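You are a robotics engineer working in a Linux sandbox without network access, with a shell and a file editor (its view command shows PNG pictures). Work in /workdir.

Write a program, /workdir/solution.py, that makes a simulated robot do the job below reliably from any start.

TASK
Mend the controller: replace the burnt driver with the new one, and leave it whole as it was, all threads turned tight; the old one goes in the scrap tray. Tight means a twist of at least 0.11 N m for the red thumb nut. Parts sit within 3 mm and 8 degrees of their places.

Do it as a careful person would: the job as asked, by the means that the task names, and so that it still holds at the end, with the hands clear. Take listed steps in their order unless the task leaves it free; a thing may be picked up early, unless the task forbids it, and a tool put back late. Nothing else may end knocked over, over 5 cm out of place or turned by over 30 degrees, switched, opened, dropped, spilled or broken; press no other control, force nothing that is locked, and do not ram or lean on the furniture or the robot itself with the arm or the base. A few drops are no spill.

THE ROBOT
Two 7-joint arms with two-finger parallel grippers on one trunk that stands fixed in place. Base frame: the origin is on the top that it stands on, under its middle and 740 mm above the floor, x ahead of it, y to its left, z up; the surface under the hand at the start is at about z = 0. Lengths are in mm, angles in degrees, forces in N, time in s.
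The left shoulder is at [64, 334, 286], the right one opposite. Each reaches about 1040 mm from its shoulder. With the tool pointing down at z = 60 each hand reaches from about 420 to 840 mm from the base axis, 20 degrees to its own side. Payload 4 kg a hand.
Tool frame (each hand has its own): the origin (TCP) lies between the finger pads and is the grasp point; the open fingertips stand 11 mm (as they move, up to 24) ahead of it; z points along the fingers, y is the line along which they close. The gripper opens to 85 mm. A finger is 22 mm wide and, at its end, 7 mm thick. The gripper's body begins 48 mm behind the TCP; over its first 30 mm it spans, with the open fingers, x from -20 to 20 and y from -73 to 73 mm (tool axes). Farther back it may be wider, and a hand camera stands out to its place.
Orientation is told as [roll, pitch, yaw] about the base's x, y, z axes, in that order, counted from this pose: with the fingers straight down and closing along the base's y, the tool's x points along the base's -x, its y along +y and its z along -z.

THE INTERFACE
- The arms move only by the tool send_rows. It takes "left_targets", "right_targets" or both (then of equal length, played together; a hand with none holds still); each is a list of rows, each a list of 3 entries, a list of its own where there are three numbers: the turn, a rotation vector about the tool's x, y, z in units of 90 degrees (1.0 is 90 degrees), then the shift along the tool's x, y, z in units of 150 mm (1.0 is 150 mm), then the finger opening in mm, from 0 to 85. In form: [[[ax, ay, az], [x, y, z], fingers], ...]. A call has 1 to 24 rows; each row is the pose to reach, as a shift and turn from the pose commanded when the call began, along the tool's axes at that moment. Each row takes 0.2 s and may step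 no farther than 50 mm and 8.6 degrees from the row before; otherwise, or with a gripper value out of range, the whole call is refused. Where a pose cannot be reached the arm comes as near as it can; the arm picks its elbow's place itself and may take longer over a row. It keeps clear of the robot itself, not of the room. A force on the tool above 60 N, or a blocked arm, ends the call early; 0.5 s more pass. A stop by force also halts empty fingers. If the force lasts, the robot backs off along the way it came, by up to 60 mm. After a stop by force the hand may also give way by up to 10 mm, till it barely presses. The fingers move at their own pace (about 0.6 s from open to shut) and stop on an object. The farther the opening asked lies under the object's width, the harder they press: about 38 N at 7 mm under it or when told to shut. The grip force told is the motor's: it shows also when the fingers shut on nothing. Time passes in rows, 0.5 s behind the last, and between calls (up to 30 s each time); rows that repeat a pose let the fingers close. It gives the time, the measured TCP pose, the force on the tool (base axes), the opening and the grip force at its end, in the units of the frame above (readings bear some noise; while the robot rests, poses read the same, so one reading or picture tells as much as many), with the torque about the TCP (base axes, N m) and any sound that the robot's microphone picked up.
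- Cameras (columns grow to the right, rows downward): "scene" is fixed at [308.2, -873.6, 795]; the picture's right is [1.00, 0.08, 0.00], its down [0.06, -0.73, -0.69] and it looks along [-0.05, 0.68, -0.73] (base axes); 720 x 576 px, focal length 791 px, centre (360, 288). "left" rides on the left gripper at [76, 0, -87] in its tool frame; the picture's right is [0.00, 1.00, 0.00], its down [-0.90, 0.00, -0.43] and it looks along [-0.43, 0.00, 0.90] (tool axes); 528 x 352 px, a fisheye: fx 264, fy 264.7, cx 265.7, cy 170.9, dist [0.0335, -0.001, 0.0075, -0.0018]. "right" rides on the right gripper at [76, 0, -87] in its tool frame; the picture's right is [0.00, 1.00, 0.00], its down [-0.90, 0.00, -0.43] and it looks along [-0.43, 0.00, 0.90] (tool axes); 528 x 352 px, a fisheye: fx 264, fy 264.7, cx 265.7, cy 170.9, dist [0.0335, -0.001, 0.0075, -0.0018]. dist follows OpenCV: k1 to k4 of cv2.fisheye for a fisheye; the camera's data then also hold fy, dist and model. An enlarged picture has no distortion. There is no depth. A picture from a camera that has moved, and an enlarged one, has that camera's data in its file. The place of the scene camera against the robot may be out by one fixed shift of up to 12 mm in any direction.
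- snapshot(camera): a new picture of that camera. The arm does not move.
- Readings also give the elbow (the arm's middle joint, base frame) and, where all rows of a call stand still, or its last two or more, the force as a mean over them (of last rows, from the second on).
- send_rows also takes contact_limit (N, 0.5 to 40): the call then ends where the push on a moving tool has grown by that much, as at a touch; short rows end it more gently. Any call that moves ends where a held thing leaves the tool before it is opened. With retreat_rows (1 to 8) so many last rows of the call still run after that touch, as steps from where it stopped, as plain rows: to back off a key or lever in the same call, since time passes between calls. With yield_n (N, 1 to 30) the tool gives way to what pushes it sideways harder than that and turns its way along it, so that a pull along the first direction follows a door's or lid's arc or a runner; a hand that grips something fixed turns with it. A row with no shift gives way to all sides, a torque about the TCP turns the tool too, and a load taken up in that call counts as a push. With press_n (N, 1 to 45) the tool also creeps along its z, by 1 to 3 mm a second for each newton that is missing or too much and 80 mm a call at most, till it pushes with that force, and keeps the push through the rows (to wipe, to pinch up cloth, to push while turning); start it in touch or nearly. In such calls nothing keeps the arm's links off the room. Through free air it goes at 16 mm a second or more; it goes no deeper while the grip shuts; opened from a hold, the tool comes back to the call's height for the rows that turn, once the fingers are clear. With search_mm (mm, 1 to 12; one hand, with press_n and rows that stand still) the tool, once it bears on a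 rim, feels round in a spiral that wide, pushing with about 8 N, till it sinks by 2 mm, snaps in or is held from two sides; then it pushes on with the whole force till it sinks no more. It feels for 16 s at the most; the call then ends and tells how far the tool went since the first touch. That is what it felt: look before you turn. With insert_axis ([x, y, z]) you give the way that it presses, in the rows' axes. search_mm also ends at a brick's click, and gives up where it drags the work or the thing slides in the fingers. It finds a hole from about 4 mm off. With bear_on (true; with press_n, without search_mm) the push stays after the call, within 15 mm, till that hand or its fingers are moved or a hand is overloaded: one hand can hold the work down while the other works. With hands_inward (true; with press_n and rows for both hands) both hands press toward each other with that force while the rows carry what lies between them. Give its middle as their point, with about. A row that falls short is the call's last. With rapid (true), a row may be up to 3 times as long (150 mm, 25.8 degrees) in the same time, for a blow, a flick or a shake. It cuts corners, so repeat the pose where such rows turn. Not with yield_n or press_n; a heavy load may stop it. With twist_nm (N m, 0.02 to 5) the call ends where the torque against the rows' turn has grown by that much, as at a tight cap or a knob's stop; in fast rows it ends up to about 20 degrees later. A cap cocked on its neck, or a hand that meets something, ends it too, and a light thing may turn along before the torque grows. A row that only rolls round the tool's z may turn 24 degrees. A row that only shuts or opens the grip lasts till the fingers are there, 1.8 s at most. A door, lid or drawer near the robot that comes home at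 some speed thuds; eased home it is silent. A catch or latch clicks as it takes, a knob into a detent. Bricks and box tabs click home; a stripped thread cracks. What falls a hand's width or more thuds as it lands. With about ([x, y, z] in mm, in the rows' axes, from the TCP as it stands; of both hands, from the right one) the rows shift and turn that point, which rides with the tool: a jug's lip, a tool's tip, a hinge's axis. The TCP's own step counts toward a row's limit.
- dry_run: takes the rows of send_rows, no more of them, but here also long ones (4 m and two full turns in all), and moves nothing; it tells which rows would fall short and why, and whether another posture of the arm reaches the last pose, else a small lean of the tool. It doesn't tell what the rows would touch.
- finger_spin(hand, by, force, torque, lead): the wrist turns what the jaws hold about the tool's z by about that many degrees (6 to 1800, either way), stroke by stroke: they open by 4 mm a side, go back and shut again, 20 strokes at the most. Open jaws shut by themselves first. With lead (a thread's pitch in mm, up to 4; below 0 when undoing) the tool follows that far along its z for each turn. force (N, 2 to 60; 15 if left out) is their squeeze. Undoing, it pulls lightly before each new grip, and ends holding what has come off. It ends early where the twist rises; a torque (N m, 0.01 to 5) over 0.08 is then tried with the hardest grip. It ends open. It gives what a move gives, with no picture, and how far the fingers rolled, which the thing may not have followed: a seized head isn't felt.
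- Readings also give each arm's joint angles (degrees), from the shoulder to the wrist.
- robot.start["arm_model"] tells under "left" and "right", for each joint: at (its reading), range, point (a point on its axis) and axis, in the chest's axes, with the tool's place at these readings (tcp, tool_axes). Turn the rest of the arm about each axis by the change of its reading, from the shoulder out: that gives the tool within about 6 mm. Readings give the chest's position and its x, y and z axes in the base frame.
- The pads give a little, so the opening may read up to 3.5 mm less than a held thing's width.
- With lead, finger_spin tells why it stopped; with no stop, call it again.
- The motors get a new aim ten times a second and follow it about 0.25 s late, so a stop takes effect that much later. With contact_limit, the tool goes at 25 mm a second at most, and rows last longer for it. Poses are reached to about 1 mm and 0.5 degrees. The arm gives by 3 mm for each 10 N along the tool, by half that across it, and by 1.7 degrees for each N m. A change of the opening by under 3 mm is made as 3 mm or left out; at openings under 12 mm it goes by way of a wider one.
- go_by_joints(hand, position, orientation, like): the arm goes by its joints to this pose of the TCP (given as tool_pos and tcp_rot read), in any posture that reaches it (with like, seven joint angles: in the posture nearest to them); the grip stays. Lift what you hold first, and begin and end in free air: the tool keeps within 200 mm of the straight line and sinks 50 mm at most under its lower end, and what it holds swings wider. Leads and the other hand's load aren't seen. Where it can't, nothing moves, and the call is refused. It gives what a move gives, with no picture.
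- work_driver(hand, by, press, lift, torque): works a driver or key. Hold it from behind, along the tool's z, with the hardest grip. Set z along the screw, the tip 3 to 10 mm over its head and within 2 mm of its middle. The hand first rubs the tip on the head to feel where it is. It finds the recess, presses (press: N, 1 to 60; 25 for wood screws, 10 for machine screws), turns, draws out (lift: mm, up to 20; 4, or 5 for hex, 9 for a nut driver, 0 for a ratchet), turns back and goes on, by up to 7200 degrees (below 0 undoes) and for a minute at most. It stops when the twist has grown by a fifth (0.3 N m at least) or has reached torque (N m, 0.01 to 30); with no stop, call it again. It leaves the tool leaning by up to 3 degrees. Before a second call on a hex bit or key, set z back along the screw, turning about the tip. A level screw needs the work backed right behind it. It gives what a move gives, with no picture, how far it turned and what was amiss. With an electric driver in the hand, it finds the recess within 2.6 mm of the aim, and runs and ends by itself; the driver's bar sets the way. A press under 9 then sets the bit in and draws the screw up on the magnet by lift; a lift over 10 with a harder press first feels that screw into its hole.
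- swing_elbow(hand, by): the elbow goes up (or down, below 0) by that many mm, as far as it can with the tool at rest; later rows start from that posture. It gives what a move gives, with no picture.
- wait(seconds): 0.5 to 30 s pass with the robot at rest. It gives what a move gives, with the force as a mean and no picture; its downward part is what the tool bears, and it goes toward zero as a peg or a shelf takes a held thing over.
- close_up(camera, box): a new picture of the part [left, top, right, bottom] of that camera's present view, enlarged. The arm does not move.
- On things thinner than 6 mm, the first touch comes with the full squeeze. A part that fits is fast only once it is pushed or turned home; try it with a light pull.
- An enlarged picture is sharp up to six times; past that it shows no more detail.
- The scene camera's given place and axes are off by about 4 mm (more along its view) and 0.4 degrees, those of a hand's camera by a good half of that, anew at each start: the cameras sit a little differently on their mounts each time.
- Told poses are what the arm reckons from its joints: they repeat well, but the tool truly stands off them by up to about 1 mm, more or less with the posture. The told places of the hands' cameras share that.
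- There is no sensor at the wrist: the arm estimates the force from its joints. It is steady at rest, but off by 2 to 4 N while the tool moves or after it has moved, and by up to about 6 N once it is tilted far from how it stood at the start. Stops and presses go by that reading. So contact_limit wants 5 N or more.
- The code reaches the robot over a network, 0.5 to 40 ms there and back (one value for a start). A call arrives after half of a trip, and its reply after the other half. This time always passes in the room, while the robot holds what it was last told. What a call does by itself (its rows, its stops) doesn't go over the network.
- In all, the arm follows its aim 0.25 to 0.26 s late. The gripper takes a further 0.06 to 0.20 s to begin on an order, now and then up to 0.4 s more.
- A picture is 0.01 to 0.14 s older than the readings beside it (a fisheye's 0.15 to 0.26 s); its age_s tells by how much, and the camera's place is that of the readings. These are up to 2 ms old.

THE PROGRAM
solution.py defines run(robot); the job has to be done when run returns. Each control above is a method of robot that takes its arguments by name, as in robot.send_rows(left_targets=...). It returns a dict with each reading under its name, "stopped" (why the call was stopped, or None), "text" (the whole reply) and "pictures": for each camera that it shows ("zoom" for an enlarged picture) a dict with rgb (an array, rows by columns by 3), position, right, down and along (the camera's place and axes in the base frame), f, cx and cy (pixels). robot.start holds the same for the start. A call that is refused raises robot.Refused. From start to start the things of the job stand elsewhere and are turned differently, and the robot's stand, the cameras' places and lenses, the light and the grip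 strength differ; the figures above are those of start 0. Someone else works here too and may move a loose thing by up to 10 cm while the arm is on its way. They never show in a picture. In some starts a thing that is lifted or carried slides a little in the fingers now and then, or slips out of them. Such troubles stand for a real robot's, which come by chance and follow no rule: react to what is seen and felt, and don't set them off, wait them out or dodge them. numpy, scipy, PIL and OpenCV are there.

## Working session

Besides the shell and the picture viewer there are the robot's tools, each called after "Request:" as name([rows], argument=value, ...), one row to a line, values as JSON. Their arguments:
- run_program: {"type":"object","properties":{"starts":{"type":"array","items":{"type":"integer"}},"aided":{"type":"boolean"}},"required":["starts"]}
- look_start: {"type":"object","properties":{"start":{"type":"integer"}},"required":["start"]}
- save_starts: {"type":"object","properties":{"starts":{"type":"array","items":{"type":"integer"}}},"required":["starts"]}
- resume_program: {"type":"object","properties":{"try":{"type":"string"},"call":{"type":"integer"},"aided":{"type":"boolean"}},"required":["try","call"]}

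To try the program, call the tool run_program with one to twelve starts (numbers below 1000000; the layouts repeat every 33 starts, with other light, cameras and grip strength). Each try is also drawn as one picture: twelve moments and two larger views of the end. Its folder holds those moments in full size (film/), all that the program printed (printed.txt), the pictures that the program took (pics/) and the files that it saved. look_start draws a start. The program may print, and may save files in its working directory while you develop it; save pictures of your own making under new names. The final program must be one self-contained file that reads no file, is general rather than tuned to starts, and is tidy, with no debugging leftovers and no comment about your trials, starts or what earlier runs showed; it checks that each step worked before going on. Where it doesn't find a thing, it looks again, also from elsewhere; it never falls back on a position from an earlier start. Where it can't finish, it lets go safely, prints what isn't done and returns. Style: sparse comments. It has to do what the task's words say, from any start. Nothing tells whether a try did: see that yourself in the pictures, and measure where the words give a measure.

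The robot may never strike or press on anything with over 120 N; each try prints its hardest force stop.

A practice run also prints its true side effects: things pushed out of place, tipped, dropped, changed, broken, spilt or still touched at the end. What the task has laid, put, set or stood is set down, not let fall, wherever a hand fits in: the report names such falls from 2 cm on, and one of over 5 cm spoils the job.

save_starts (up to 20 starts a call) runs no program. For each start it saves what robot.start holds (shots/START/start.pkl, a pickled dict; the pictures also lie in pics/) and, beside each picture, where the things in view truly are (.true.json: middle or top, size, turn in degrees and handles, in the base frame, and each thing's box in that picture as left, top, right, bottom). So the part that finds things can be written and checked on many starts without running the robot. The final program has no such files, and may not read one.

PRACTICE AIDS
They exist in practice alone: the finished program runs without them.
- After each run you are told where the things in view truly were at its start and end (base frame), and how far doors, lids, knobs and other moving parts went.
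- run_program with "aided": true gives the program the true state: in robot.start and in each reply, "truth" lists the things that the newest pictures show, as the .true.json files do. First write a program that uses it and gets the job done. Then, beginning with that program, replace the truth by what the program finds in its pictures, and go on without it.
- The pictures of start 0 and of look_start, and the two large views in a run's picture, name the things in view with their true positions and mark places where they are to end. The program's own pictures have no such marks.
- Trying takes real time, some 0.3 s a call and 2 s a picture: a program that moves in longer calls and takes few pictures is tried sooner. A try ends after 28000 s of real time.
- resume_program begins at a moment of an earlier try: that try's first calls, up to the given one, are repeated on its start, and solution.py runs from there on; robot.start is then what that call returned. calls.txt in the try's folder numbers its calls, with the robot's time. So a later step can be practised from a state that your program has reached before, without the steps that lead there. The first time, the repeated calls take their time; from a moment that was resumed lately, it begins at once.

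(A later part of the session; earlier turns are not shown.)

View /workdir/pics/m0.jpg

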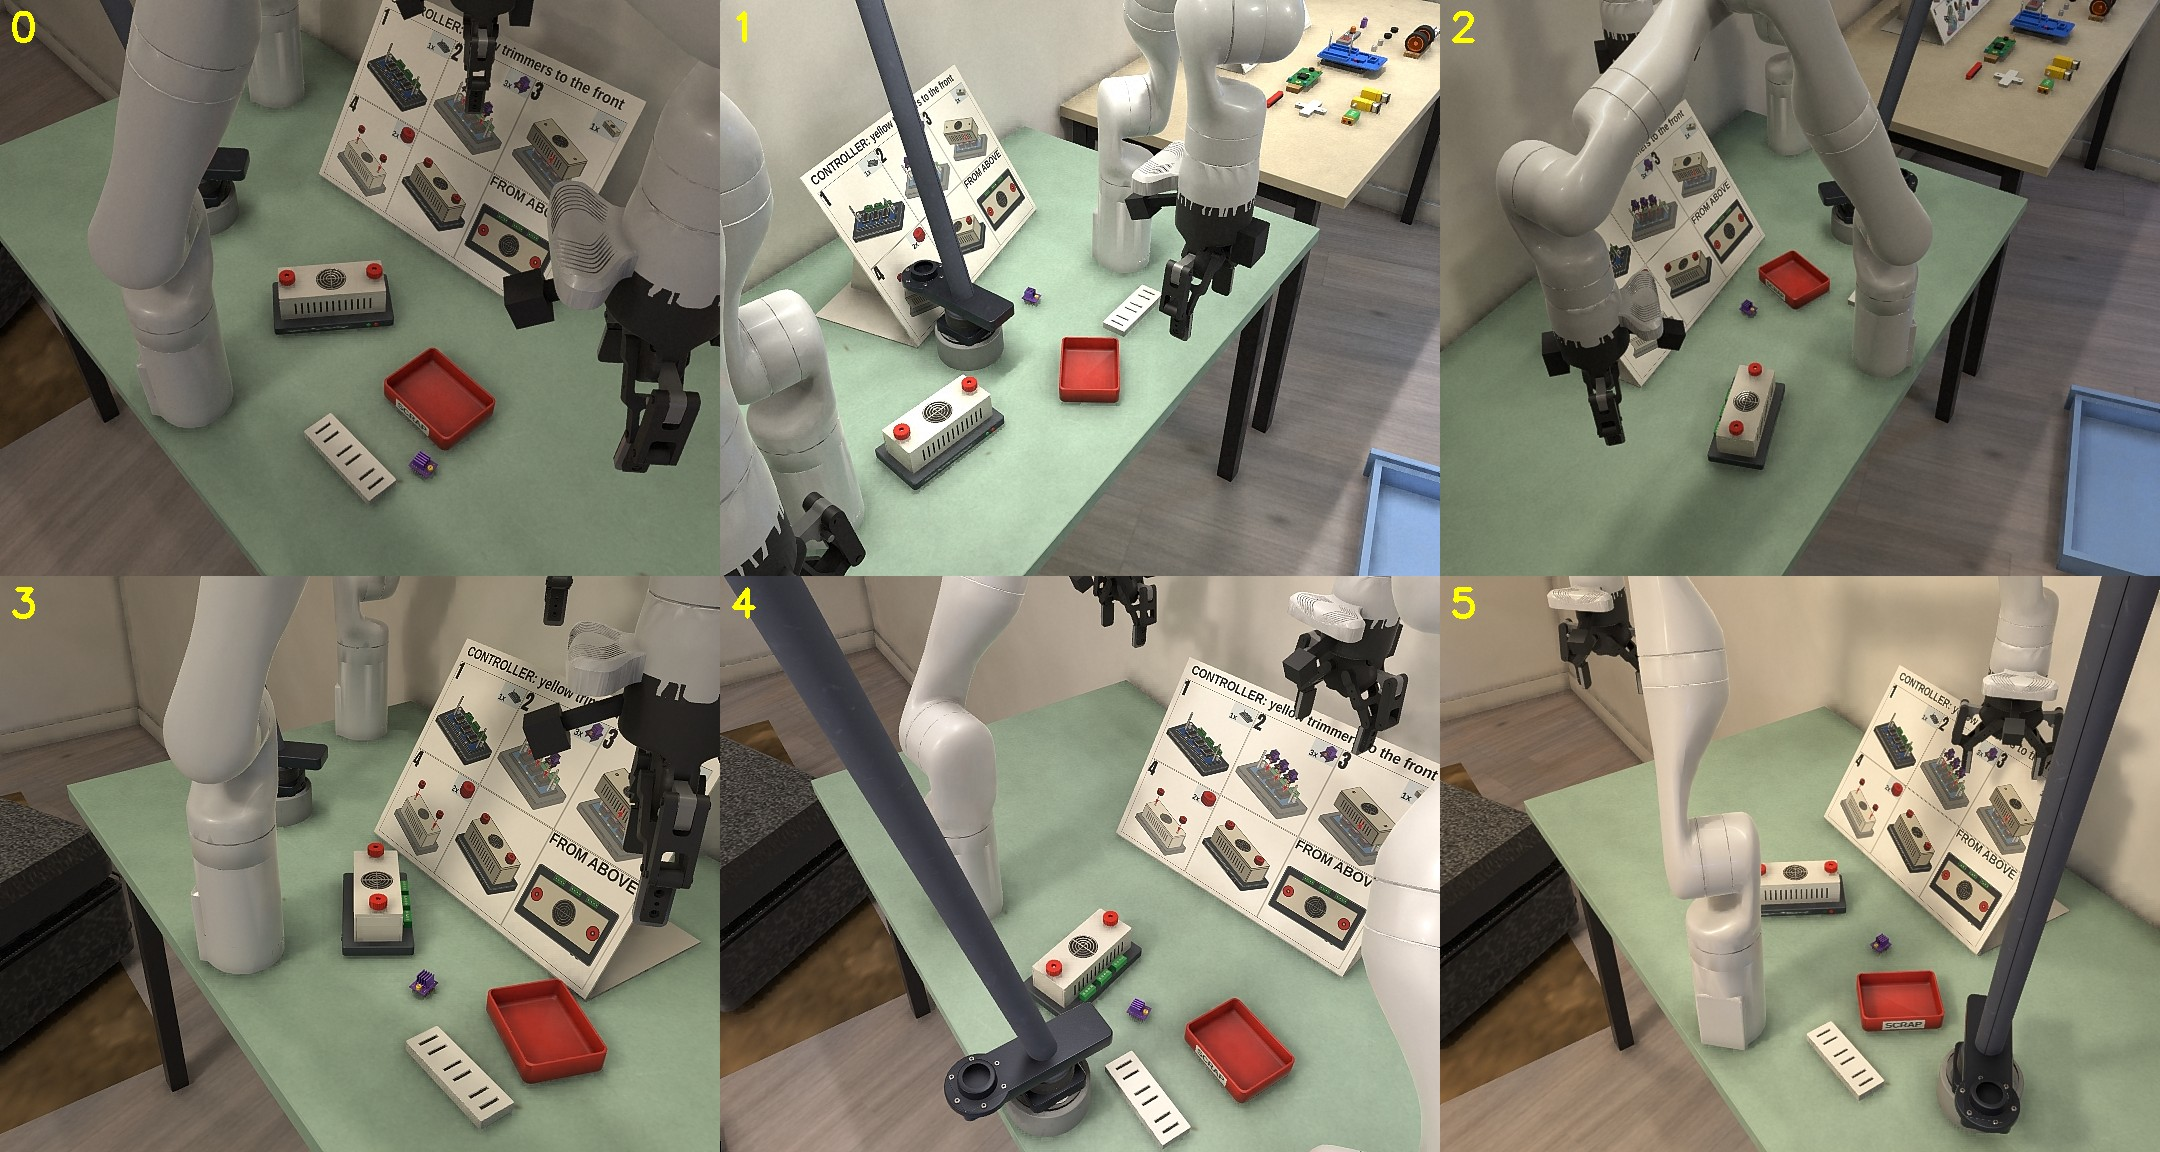

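View /workdir/pics/m1.jpg

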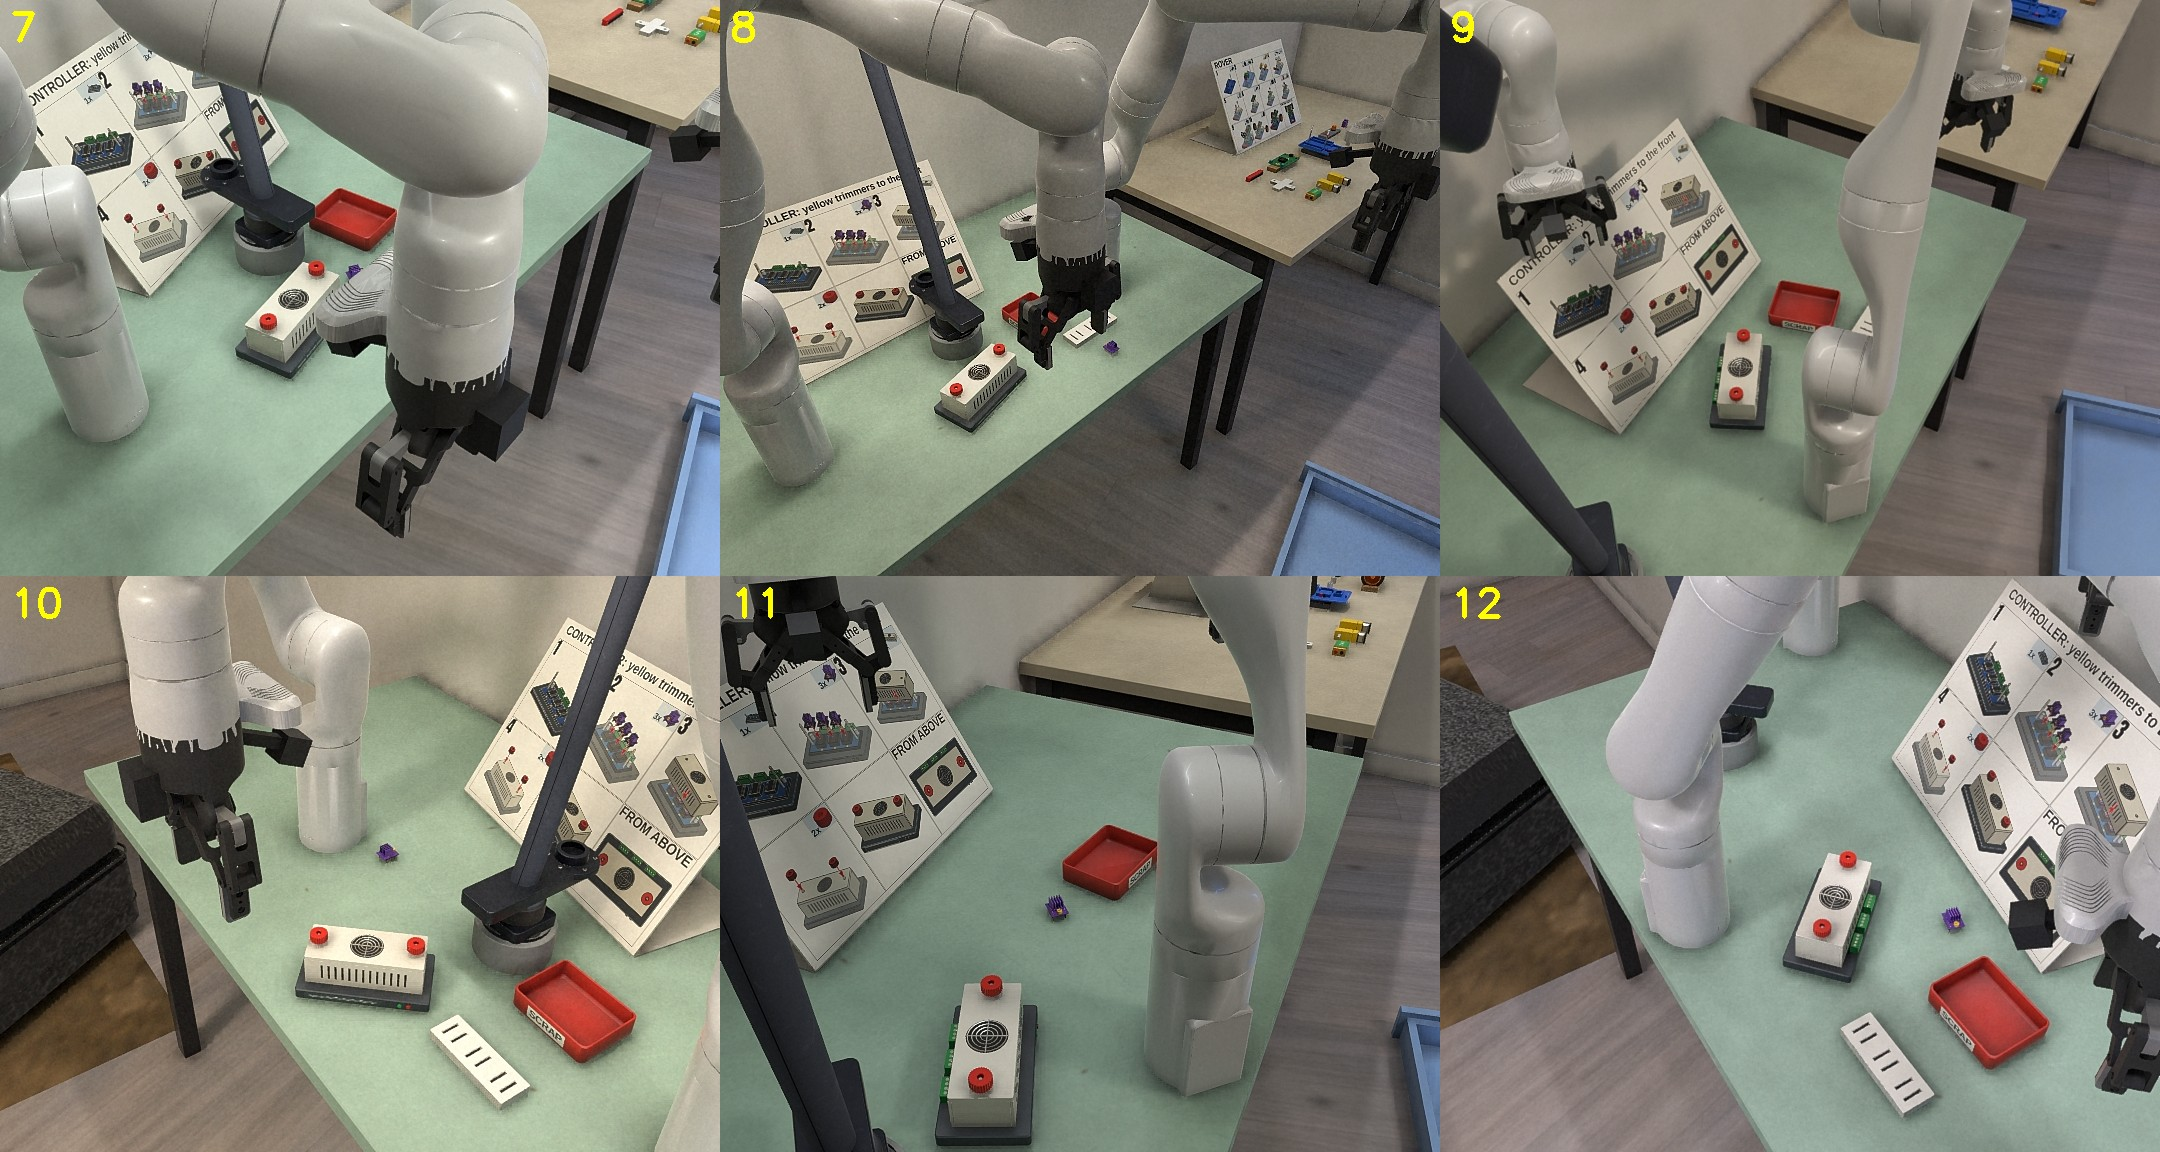

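View /workdir/pics/m2.jpg

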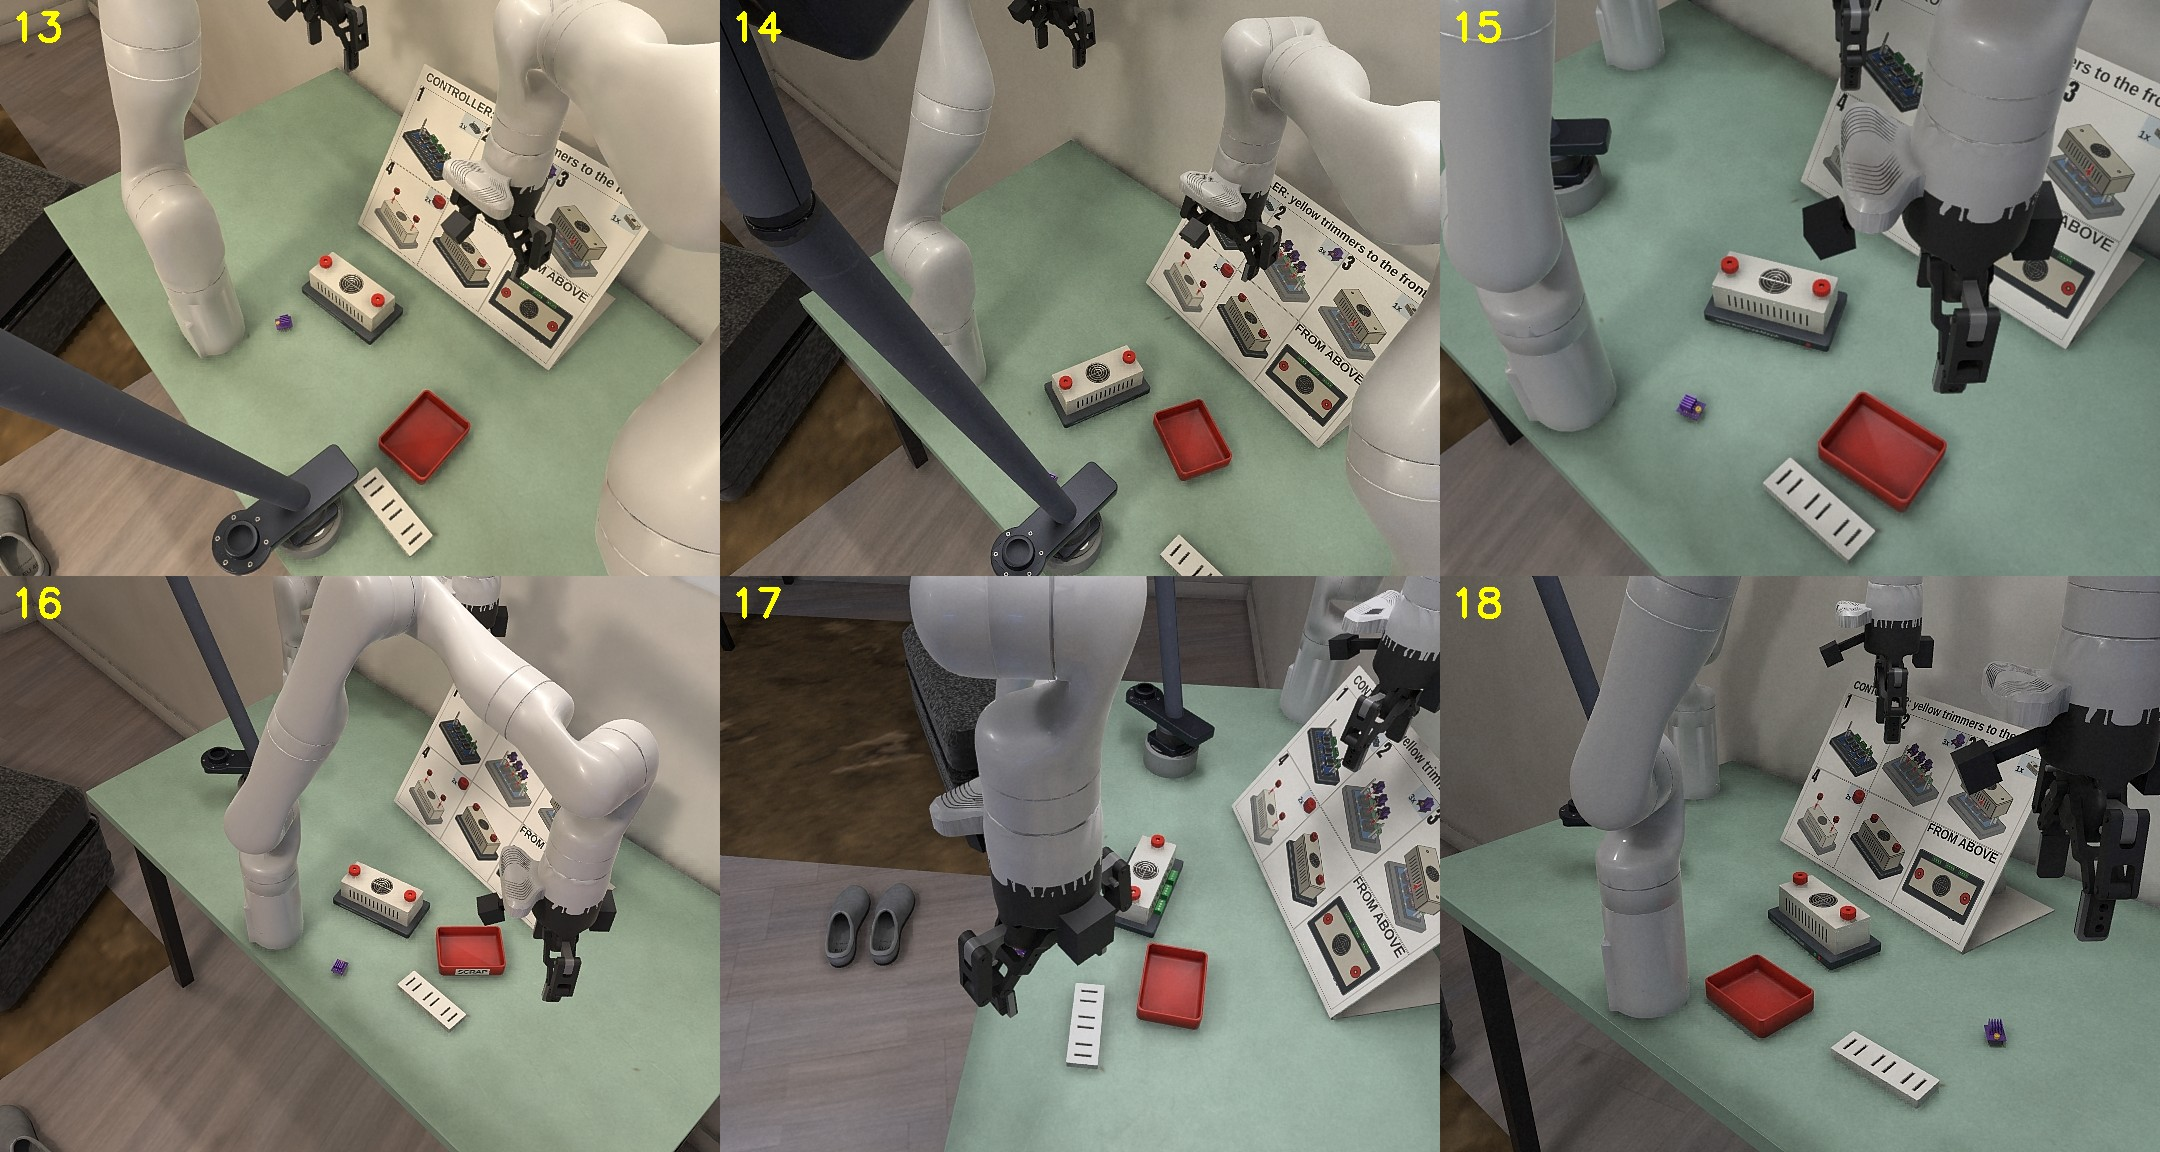

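```bash
cd /workdir; cat > dev/base.py <<'E'
import numpy as np, cv2, pickle, os, time
from scipy.spatial.transform import Rotation as Rot
from PIL import Image

DOWN = np.diag([-1.0, 1.0, -1.0])
def rotm(rpy): return Rot.from_euler('xyz', rpy, degrees=True).as_matrix() @ DOWN
def rpy_of(R): return Rot.from_matrix(R @ DOWN).as_euler('xyz', degrees=True)
def down(yaw): return rotm([0, 0, yaw])

class Dev:
    def __init__(s, robot):
        s.r = robot; s.st = dict(robot.start); s.n = 0
        s.grip = {'left': 85, 'right': 85}
        s.truth = robot.start.get('truth')
    def up(s, r, show=False):
        s.st.update({k: v for k, v in r.items() if k != 'pictures'}); s.last = r
        if r.get('truth'): s.truth = r['truth']
        if show or r.get('stopped'): print('>>', s.brief(r))
        return r
    def brief(s, r):
        return ' | '.join(l for l in r['text'].split('\n') if not l.startswith(('chest', s.other + '_')))
    other = 'none'
    def pose(s, h): return np.array(s.st[h + '_tool_pos']), rotm(s.st[h + '_tcp_rot'])
    def move(s, h, p=None, R=None, g=None, step=40, astep=8, show=False, hold=0, **kw):
        p0, R0 = s.pose(h)
        p = p0 if p is None else np.array(p, float); R = R0 if R is None else R
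        if g is not None: s.grip[h] = g
        d = R0.T @ (p - p0); w = Rot.from_matrix(R0.T @ R).as_rotvec(degrees=True)
        n = int(max(1, np.ceil(np.linalg.norm(d) / step), np.ceil(np.linalg.norm(w) / astep)))
        m = min(n, 24 - hold)
        rows = [[(w * i / n / 90).tolist(), (d * i / n / 150).tolist(), s.grip[h]] for i in range(1, m + 1)]
        rows += [rows[-1]] * hold
        r = s.up(s.r.send_rows(**{h + '_targets': rows}, **kw), show)
        if m < n and not r['stopped']: return s.move(h, p, R, g, step, astep, show, hold, **kw)
        return r
    def fingers(s, h, g, show=False, n=1):
        s.grip[h] = g
        return s.up(s.r.send_rows(**{h + '_targets': [[[0, 0, 0], [0, 0, 0], g]] * n}), show)
    def save(s, r, name):
        for c, p in r['pictures'].items():
            Image.fromarray(p['rgb']).save(f'{name}_{c}.png')
        pickle.dump({'pictures': r['pictures'], 'st': s.st, 'truth': r.get('truth')}, open(f'{name}.pkl', 'wb'))
    def snap(s, cam, name):
        r = s.up(s.r.snapshot(camera=cam)); s.save(r, name); return r['pictures'][cam]
    def zoom(s, cam, box, name):
        r = s.up(s.r.close_up(camera=cam, box=[int(b) for b in box])); s.save(r, name); return r['pictures']['zoom']
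    def thing(s, name):
        return [t for t in (s.truth['things'] if isinstance(s.truth, dict) else s.truth) if t['name'] == name and 'centre' in t]

def project(c, P):
    P = np.asarray(P, float) - c['position']
    x, y, z = P @ c['right'], P @ c['down'], P @ c['along']
    if c.get('model') == 'fisheye':
        r = np.hypot(x, y) + 1e-9; t = np.arctan2(r, z); k = c['dist']
        td = t * (1 + k[0] * t**2 + k[1] * t**4 + k[2] * t**6 + k[3] * t**8)
        return np.stack([c['cx'] + c['f'] * td * x / r, c['cy'] + c['fy'] * td * y / r], -1)
    return np.stack([c['cx'] + c['f'] * x / z, c['cy'] + c.get('fy', c['f']) * y / z], -1)
def box(c, P, half):
    u = project(c, P); return [u[0] - half, u[1] - half, u[0] + half, u[1] + half]
E
cat > dev/e1.py <<'E'
def run(robot):
    d = Dev(robot); d.other='left'
    print(os.getcwd(), os.listdir('.'), os.path.exists('/workdir/dev'), os.cpu_count())
    print(dir(robot)); print(d.truth)
    sc = robot.start['pictures']['scene']
    C = np.array(d.thing('plotter controller')[0]['centre']); D = np.array(d.thing('driver')[0]['centre'])
    z = d.zoom('scene', box(sc, C, 75), 'z_ctrl'); print({k: (v if k != 'rgb' else v.shape) for k, v in z.items()}, d.last['text'])
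    d.zoom('scene', box(sc, D, 30), 'z_drv')
    r = d.move('left', [374, 200, 400], show=True); print(r['pictures'].keys())
    r = d.move('right', [400, -600, 330], show=True)
    d.zoom('scene', [310, 0, 660, 300], 'z_leaf')
    d.zoom('scene', [350, 20, 540, 170], 'z_leaf2')
    yaw = d.thing('driver')[0]['yaw']
    d.move('right', [D[0], D[1], 120], down(yaw-90), show=True)
    d.move('right', [D[0], D[1], 50], down(yaw-90), show=True)
    c = d.snap('right', 'h_drv'); print(d.last['text'])
    z = d.zoom('right', box(c, D, 44), 'hz_drv'); print({k: (v if k != 'rgb' else v.shape) for k, v in z.items()}, d.last['text'])
    d.move('right', [D[0], D[1], 50], down(yaw), show=True)
    c = d.snap('right', 'h_drv2')
    z = d.zoom('right', box(c, D, 44), 'hz_drv2')
    d.move('right', [D[0], D[1], 50], down(yaw+90), show=True)
    c = d.snap('right', 'h_drv3')
    z = d.zoom('right', box(c, D, 44), 'hz_drv3')
    d.move('right', [D[0], D[1], 150], down(yaw+90), show=True)
    d.move('right', [C[0], C[1], 150], down(101), show=True)
    c = d.snap('right', 'h_c')
    z = d.zoom('right', box(c, C, 110), 'hz_c')
E
cat dev/base.py dev/e1.py > solution.py
```

```text
(no output)
```

Request:
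run_program(starts=[0], aided=true)

```text
start 0: the program ran to its end; ended at 18 s after 20 calls; force stops 0; side effects: none; picture: runs/004_start0/film.png
truly, at the start (base frame, mm): plotter controller middle [210.0, -173.0, 33.0], turned 11.0 degrees; fan hood middle [210.0, -173.0, 36.0], turned 11.0 degrees; driver middle [338.0, -408.0, 11.0], turned 57.0 degrees; red thumb nut middle [155.0, -183.0, 63.0], turned 11.0 degrees; red thumb nut middle [265.0, -163.0, 63.0], turned 11.0 degrees; scrap tray top [353.0, -318.0, 4.0], turned -45.0 degrees; leaflet middle [381.0, 38.0, 133.0], turned -41.0 degrees; scrap tray middle [353.0, -318.0, 14.0], turned -45.0 degrees; spares holder middle [254.0, -403.0, 6.0], turned -45.0 degrees
truly, at the end (base frame, mm): plotter controller middle [210.0, -173.0, 33.0], turned 11.0 degrees; fan hood middle [210.0, -173.0, 36.0], turned 11.0 degrees; driver middle [338.0, -408.0, 11.0], turned 57.0 degrees; red thumb nut middle [155.0, -183.0, 63.0], turned 11.0 degrees; red thumb nut middle [265.0, -163.0, 63.0], turned 11.0 degrees; scrap tray top [353.0, -318.0, 4.0], turned -45.0 degrees; scrap tray middle [353.0, -318.0, 14.0], turned -45.0 degrees; leaflet middle [381.0, 38.0, 133.0], turned -41.0 degrees; spares holder middle [254.0, -403.0, 6.0], turned -45.0 degrees
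, 0.36, 0.02] | right_opening: 85.3 | right_finger_force: 0.1 | right_joint angles: [20.4, 19.2, 45.3, 131.5, -22.4, 37.1, -171.2] | right_elbow: [195.9, -286.9, 682.0] | right joints allow a turn about the tool's z of: [70.0, -360.0]
>> clock: 7.2 | right_tool_pos: [337.9, -408.0, 50.0] | right_tcp_rot: [0.1, -0.1, -33.2] | right_wrist_force: [1.3, 0.5, -1.5] | right_wrist_torque: [-0.02, 0.28, 0.08] | right_opening: 85.3 | right_finger_force: 0.1 | right_joint angles: [7.4, 29.5, 31.0, 136.0, -40.6, 23.0, -154.8] | right_elbow: [268.9, -309.0, 649.9] | right joints allow a turn about the tool's z of: [50.0, -360.0]
taken
{'position': array([ 275.3, -367.6,  136.1]), 'right': array([0.5471, 0.837 , 0.0032]), 'down': array([ 0.754 , -0.4945,  0.4323]), 'along': array([ 0.3634, -0.2341, -0.9018]), 'f': 1539.3, 'cx': 262.0, 'cy': 124.3, 'age_s': 0.193, 'rgb': (528, 528, 3)} 5.83 times; it has an f, cx and cy of its own
>> clock: 10.4 | right_tool_pos: [338.2, -407.9, 49.9] | right_tcp_rot: [0.0, -0.2, 57.0] | right_wrist_force: [1.7, 2.3, -3.0] | right_wrist_torque: [-0.36, 0.23, -0.01] | right_opening: 85.3 | right_finger_force: 0.1 | right_joint angles: [-10.8, 27.4, 6.8, 135.2, -10.8, 17.8, -95.8] | right_elbow: [250.0, -372.3, 659.1] | right joints allow a turn about the tool's z of: [140.0, -360.0]
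>> clock: 13.7 | right_tool_pos: [338.7, -407.7, 50.2] | right_tcp_rot: [-0.1, -0.1, 147.0] | right_wrist_force: [0.1, 1.4, -3.7] | right_wrist_torque: [-0.26, 0.0, -0.01] | right_opening: 85.3 | right_finger_force: 0.0 | right_joint angles: [-27.5, 28.6, -15.2, 134.4, 22.3, 19.2, -40.1] | right_elbow: [235.1, -427.8, 656.0] | right joints allow a turn about the tool's z of: [230.0, -270.0]
>> clock: 15.1 | right_tool_pos: [337.7, -407.2, 150.3] | right_tcp_rot: [0.2, 0.1, 146.9] | right_wrist_force: [1.2, 1.2, -2.6] | right_wrist_torque: [-0.26, 0.23, -0.01] | right_opening: 85.3 | right_finger_force: 0.0 | right_joint angles: [-38.0, 13.3, -26.5, 127.3, 9.4, 41.1, -28.0] | right_elbow: [129.9, -392.9, 696.1] | right joints allow a turn about the tool's z of: [160.0, -280.0]
>> clock: 17.4 | right_tool_pos: [208.5, -173.5, 150.1] | right_tcp_rot: [-0.1, 0.4, 101.0] | right_wrist_force: [2.8, 0.4, -3.0] | right_wrist_torque: [-0.05, 0.29, 0.11] | right_opening: 85.3 | right_finger_force: 0.1 | right_joint angles: [28.7, 3.6, -18.8, 138.2, 2.5, 38.6, -128.5] | right_elbow: [84.0, -323.1, 705.8] | right joints allow a turn about the tool's z of: [50.0, -360.0]
```

```bash
cd /workdir/runs/004_start0; ls . pics film; head -c 3500 printed.txt; cat calls.txt | cut -c1-150; python3 -c "
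from PIL import Image
import numpy as np
n=['z_ctrl_zoom','z_leaf_zoom','z_leaf2_zoom','hz_drv_zoom','hz_drv2_zoom','hz_drv3_zoom']
ims=[np.array(Image.open(f'{a}.png').resize((600,600))) for a in n]
Image.fromarray(np.vstack([np.hstack(ims[:3]),np.hstack(ims[3:])])).save('/workdir/pics/a.jpg',quality=92)
"
```

```text
.:
calls.txt
film
film.png
h_c.pkl
h_c_right.png
h_drv.pkl
h_drv2.pkl
h_drv2_right.png
h_drv3.pkl
h_drv3_right.png
h_drv_right.png
hz_c.pkl
hz_c_zoom.png
hz_drv.pkl
hz_drv2.pkl
hz_drv2_zoom.png
hz_drv3.pkl
hz_drv3_zoom.png
hz_drv_zoom.png
pics
printed.txt
solution.py
z_ctrl.pkl
z_ctrl_zoom.png
z_drv.pkl
z_drv_zoom.png
z_leaf.pkl
z_leaf2.pkl
z_leaf2_zoom.png
z_leaf_zoom.png

film:
00_0s.png
01_0s.png
02_6s.png
03_6s.png
04_6s.png
05_6s.png
06_14s.png
07_14s.png
08_14s.png
09_14s.png
10_18s.png
11_18s.png

pics:
000_left.json
000_left.png
000_right.json
000_right.png
000_scene.json
000_scene.png
001_zoom.json
001_zoom.png
002_zoom.json
002_zoom.png
005_zoom.json
005_zoom.png
006_zoom.json
006_zoom.png
010_right.json
010_right.png
011_zoom.json
011_zoom.png
013_right.json
013_right.png
014_zoom.json
014_zoom.png
017_right.json
017_right.png
018_zoom.json
018_zoom.png
021_right.json
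021_right.png
022_zoom.json
022_zoom.png
/workdir/runs/004_start0 ['.link', 'solution.py', 'printed.txt', 'pics'] True 2
['Refused', '__class__', '__delattr__', '__dict__', '__dir__', '__doc__', '__eq__', '__firstlineno__', '__format__', '__ge__', '__getattr__', '__getattribute__', '__getstate__', '__gt__', '__hash__', '__init__', '__init_subclass__', '__le__', '__lt__', '__module__', '__ne__', '__new__', '__reduce__', '__reduce_ex__', '__repr__', '__setattr__', '__sizeof__', '__static_attributes__', '__str__', '__subclasshook__', '__weakref__', '_answer', '_n', 'start']
[{'name': 'plotter controller', 'centre': [210.0, -173.0, 33.0], 'size': [156.0, 84.0, 66.0], 'yaw': 11.0, 'tilt': 0, 'foot_top_z': [0.0, 66.0]}, {'name': 'fan hood', 'centre': [210.0, -173.0, 36.0], 'size': [136.0, 56.0, 40.0], 'yaw': 11.0, 'tilt': 0, 'foot_top_z': [16.0, 56.0]}, {'name': 'driver', 'centre': [338.0, -408.0, 11.0], 'size': [21.0, 26.0, 22.0], 'yaw': 57.0, 'tilt': 0, 'foot_top_z': [0.0, 22.0]}, {'name': 'red thumb nut', 'centre': [155.0, -183.0, 63.0], 'size': [21.0, 21.0, 13.0], 'yaw': 11.0, 'tilt': 0, 'foot_top_z': [56.0, 69.0]}, {'name': 'red thumb nut', 'centre': [265.0, -163.0, 63.0], 'size': [21.0, 21.0, 13.0], 'yaw': 11.0, 'tilt': 0, 'foot_top_z': [56.0, 69.0]}, {'name': 'scrap tray', 'top': [353.0, -318.0, 4.0], 'size': [100.0, 74.0], 'yaw': -45.0}, {'name': 'leaflet', 'centre': [381.0, 38.0, 133.0], 'size': [420.0, 193.0, 265.0], 'yaw': -41.0, 'tilt': 0, 'foot_top_z': [0.0, 265.0]}, {'name': 'scrap tray', 'centre': [353.0, -318.0, 14.0], 'size': [110.0, 85.0, 28.0], 'yaw': -45.0, 'tilt': 0, 'foot_top_z': [0.0, 28.0]}, {'name': 'spares holder', 'centre': [254.0, -403.0, 6.0], 'size': [116.0, 40.0, 12.0], 'yaw': -45.0, 'tilt': 0, 'foot_top_z': [0.0, 12.0]}]
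{'position': array([ 308.2, -873.6,  795. ]), 'right': array([0.9971, 0.0757, 0.    ]), 'down': array([ 0.0551, -0.7253, -0.6862]), 'along': array([-0.0519,  0.6843, -0.7274]), 'f': 3038.5, 'cx': 494.4, 'cy': 261.1, 'age_s': 0.099, 'rgb': (576, 720, 3)} 3.84 times; it has an f, cx and cy of its own
>> clock: 2.5 | right_tool_pos: [466.0, -536.3, 329.3] | right_tcp_rot: [0.1, -0.1, 0.1] | right_wrist_force: [1.3, 0.0, -0.1] | right_wrist_torque: [0.04, 0.21, 0.02] | right_opening: 85.3 | right_finger_force: 0.0 | right_joint angles: [-2.4, 21.9, 37.5, 78.8, -13.3, 83.7, -140.6] | right_elbow: [220.1, -342.9, 675.1] | left joints allow a turn about the tool's z of: [10.0, -330.0]
dict_keys([])
>> clock: 3.6 | right_tool_pos: [399.3, -599.8, 330.4] | right_tcp_rot: [0.1, -0.2, 0.1] | right_wrist_force: [2.2, 0.7, -0.4] | right_wrist_torque: [-0.04, 0.34, 0.04] | right_opening: 85.3 | right_finger_force: 0.1 | right_joint angles: [-10.9, 18.9, 39.8, 83.0, -12.3, 82.4, -129.1] | right_elbow: [196.0, -362.9, 682.9] | right joints allow a turn about the tool's z of: [90.0, -320.0]
>> clock: 6.2 | right_tool_pos: [338.3, -408.5, 119.6] | right_tcp_rot: [-0.3, 0.2, -32.8] | right_wrist_force: [2.6, -0.5, -1.3] | right_wrist_torque: [0.1, 0.36, 0.02] | right_opening: 85.3 | right_finger_force: 0.1 | right_joint angles: [20.4, 19.2, 45.3, 131.5, -22.4, 37.1, -171.2] | right_elbow: [195.9, -286.9, 682.0] | right joints allow a turn about the tool's z of: [70.0, -360.0]
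>> clock: 7.2 | right_tool_pos: [337.9, -408.0, 50.0] | right_tcp_rot: [0.1, -0.1, -33.2] | right_wrist_force: [1.3, 0.5, -1.5] | right_wrist_torque: [-0.02, 0.28, 0.08] | right_opening: 85.3 | right_finger_force: 0.1 | right_joint angles: [7.4, 29.5, 31.0, 136.0, -40.6, 23.0, -1541 0.0 s close_up
2 0.3 s close_up
3 2.5 s send_rows
4 3.6 s send_rows
5 3.6 s close_up
6 3.8 s close_up
7 6.2 s send_rows
8 7.2 s send_rows
9 7.2 s snapshot
10 7.4 s close_up
11 10.4 s send_rows
12 10.5 s snapshot
13 10.6 s close_up
14 13.7 s send_rows
15 13.7 s snapshot
16 13.8 s close_up
17 15.1 s send_rows
18 17.4 s send_rows
19 17.4 s snapshot
20 17.5 s close_up
```

View /workdir/pics/a.jpg

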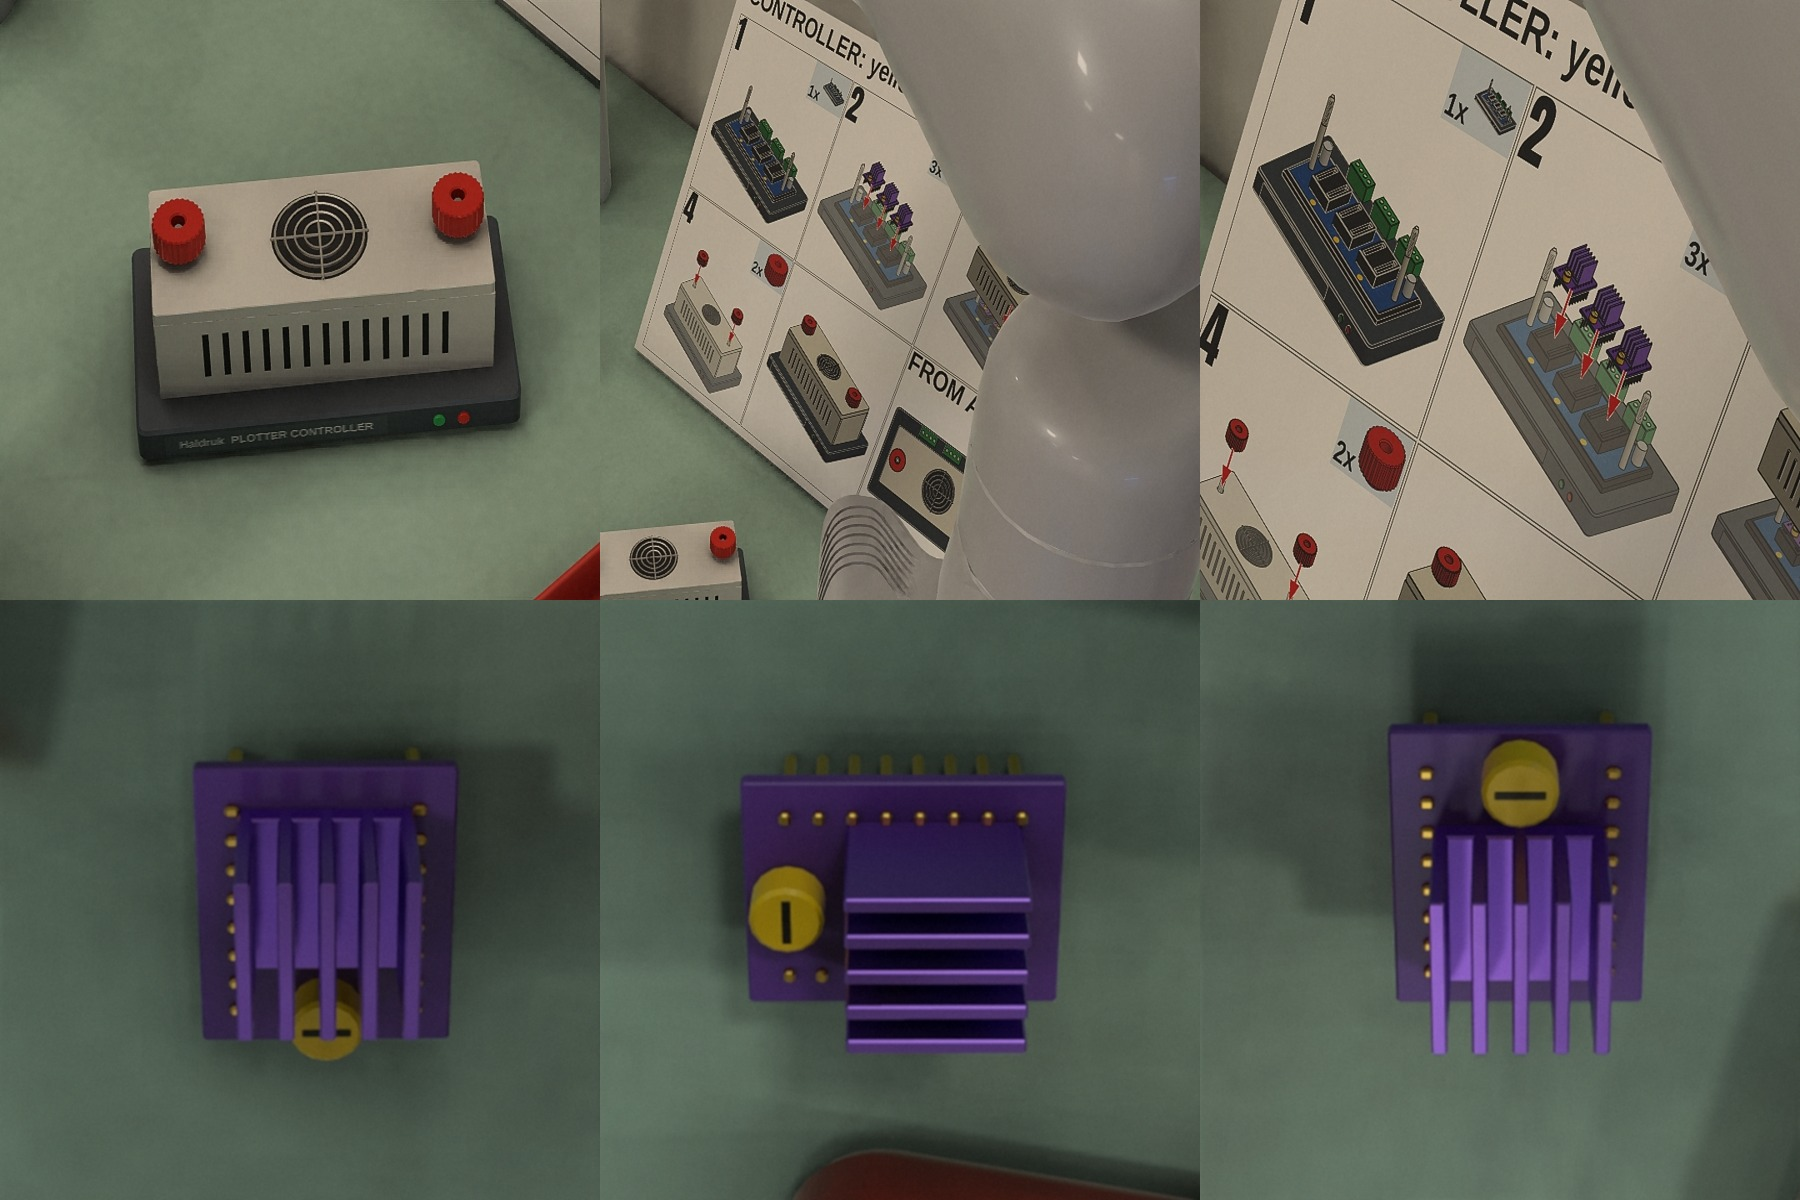

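```bash
cd /workdir; cat > dev/e2.py <<'E'
def run(robot):
    d = Dev(robot); d.other='left'; h='right'
    N = [np.array(t['centre']) for t in d.thing('red thumb nut')]
    d.move(h, [450, -480, 60], down(60))
    for g in (85, 60, 30, 15, 0):
        d.fingers(h, g)
        d.move(h, [450, -480, 30])
        r=d.move(h, [450, -480, 0], step=1.5, contact_limit=6)
        r=d.up(robot.wait(seconds=0.5))
        print('TOUCH',g, r['right_opening'], r['right_tool_pos'], r['right_wrist_force'])
        d.move(h, [450, -480, 40])
    d.move(h, [450, -480, 150], g=40)
    n = N[1]
    d.move(h, [n[0], n[1], 150], down(101))
    d.move(h, [n[0], n[1], 105], down(101))
    d.move(h, [n[0], n[1], 105], down(101), show=True)
    c = d.snap(h, 'h_n'); d.zoom(h, box(c, n, 60), 'hz_n')
    d.move(h, [n[0], n[1], 82.5], down(101), show=True)
    d.fingers(h, 17, show=True)
    d.zoom(h, box(d.snap(h,'h_n1'), n, 60), 'hz_n1')
    d.up(robot.finger_spin(hand=h, by=-360, force=20, lead=-1.0), True)
    d.zoom(h, box(d.snap(h,'h_n2'), n, 60), 'hz_n2'); print(d.thing('red thumb nut'))
    d.up(robot.finger_spin(hand=h, by=-1800, force=20, lead=-1.0), True)
    d.zoom(h, box(d.snap(h,'h_n3'), n, 60), 'hz_n3'); print(d.thing('red thumb nut'))
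E
cat dev/base.py dev/e2.py > solution.py
cat > dev/mont.py <<'E'
import sys, numpy as np
from PIL import Image, ImageDraw
# usage: mont.py out cols width files...
out, cols, w = sys.argv[1], int(sys.argv[2]), int(sys.argv[3])
ims=[]
for f in sys.argv[4:]:
    im=Image.open(f).convert('RGB'); im=im.resize((w,int(im.height*w/im.width)),Image.LANCZOS)
    ImageDraw.Draw(im).text((3,3),'/'.join(f.split('/')[-3:])[-40:],fill=(255,255,0)); ims.append(im)
h=max(i.height for i in ims); rows=-(-len(ims)//cols)
M=Image.new('RGB',(cols*w,rows*h))
for i,im in enumerate(ims): M.paste(im,(i%cols*w,i//cols*h))
M.save(out,quality=90)
E
```

```text
(no output)
```

Request:
run_program(starts=[0], aided=true)

```text
start 0: the program ran to its end; ended at 149 s after 42 calls; force stops 0; side effects: none; picture: runs/005_start0/film.png
truly, at the start (base frame, mm): plotter controller middle [210.0, -173.0, 33.0], turned 11.0 degrees; fan hood middle [210.0, -173.0, 36.0], turned 11.0 degrees; driver middle [338.0, -408.0, 11.0], turned 57.0 degrees; red thumb nut middle [155.0, -183.0, 63.0], turned 11.0 degrees; red thumb nut middle [265.0, -163.0, 63.0], turned 11.0 degrees; scrap tray top [353.0, -318.0, 4.0], turned -45.0 degrees; leaflet middle [381.0, 38.0, 133.0], turned -41.0 degrees; scrap tray middle [353.0, -318.0, 14.0], turned -45.0 degrees; spares holder middle [254.0, -403.0, 6.0], turned -45.0 degrees
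truly, at the end (base frame, mm): plotter controller middle [210.0, -173.0, 33.0], turned 11.0 degrees; fan hood middle [211.0, -173.0, 36.0], turned 11.0 degrees; driver middle [338.0, -408.0, 11.0], turned 57.0 degrees; red thumb nut middle [155.0, -183.0, 63.0], turned 11.0 degrees; red thumb nut middle [266.0, -162.0, 66.0], turned -170.0 degrees; scrap tray top [353.0, -318.0, 4.0], turned -45.0 degrees; scrap tray middle [353.0, -318.0, 14.0], turned -45.0 degrees; leaflet middle [381.0, 38.0, 133.0], turned -41.0 degrees; spares holder middle [254.0, -403.0, 6.0], turned -45.0 degrees
01.0] | right_wrist_force: [2.8, 0.2, -0.9] | right_wrist_torque: [0.01, 0.47, -0.05] | right_opening: 40.0 | right_finger_force: 0.0 | right_joint angles: [39.8, 15.5, 1.5, 135.9, -1.2, 28.4, -116.4] | right_elbow: [149.9, -262.2, 690.8] | right joints allow a turn about the tool's z of: [150.0, -360.0]
>> clock: 38.8 | right_tool_pos: [264.6, -163.2, 82.4] | right_tcp_rot: [0.0, -0.2, 100.9] | right_wrist_force: [1.4, -1.7, -1.4] | right_wrist_torque: [0.21, 0.2, -0.03] | right_opening: 40.0 | right_finger_force: 0.0 | right_joint angles: [39.9, 19.7, 1.4, 137.6, -1.6, 22.6, -116.1] | right_elbow: [172.1, -243.0, 682.0] | right joints allow a turn about the tool's z of: [140.0, -360.0]
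>> clock: 40.4 | right_tool_pos: [265.6, -162.7, 82.5] | right_tcp_rot: [0.1, -0.3, 100.8] | right_wrist_force: [5.6, -2.0, -1.0] | right_mean force: [4.08, -1.75, -1.12] | right_wrist_torque: [0.19, 0.31, 0.03] | right_opening: 20.9 | right_finger_force: 15.0 | right_joint angles: [39.6, 19.8, 1.3, 137.4, -1.8, 22.8, -115.9] | right_elbow: [173.2, -242.9, 682.1] | right joints allow a turn about the tool's z of: [140.0, -360.0]
>> clock: 75.0 | right_tool_pos: [265.9, -162.3, 83.4] | right_tcp_rot: [-0.5, -0.2, -79.3] | right_wrist_force: [1.1, -0.9, -2.2] | right_mean force: [1.14, -0.92, -2.21] | right_wrist_torque: [0.17, 0.22, 0.04] | right_opening: 31.7 | right_finger_force: 0.1 | right_joint angles: [5.3, 26.8, -43.5, 135.5, 37.5, 30.3, 21.4] | right_elbow: [246.2, -320.1, 663.0] | fingers rolled: -360.0 | strokes: 4
[{'name': 'red thumb nut', 'centre': [155.0, -183.0, 63.0], 'size': [21.0, 21.0, 13.0], 'yaw': 11.0, 'tilt': 0, 'foot_top_z': [56.0, 69.0]}, {'name': 'red thumb nut', 'centre': [266.0, -163.0, 64.0], 'size': [21.0, 21.0, 13.0], 'yaw': 11.0, 'tilt': 0, 'foot_top_z': [57.0, 70.0]}]
>> clock: 148.8 | right_tool_pos: [265.2, -162.4, 86.0] | right_tcp_rot: [0.1, 0.7, 100.9] | right_wrist_force: [0.3, 0.3, -1.6] | right_mean force: [0.21, 0.25, -1.75] | right_wrist_torque: [-0.06, 0.12, 0.0] | right_opening: 31.7 | right_finger_force: 0.1 | right_joint angles: [-11.7, 50.7, -81.3, 135.0, 64.1, 58.7, 168.2] | right_elbow: [373.1, -406.0, 557.0] | fingers rolled: -900.0 | strokes: 6
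[{'name': 'red thumb nut', 'centre': [155.0, -183.0, 63.0], 'size': [21.0, 21.0, 13.0], 'yaw': 11.0, 'tilt': 0, 'foot_top_z': [56.0, 69.0]}, {'name': 'red thumb nut', 'centre': [266.0, -162.0, 66.0], 'size': [21.0, 21.0, 13.0], 'yaw': -170.0, 'tilt': 0, 'foot_top_z': [59.0, 72.0]}]
```

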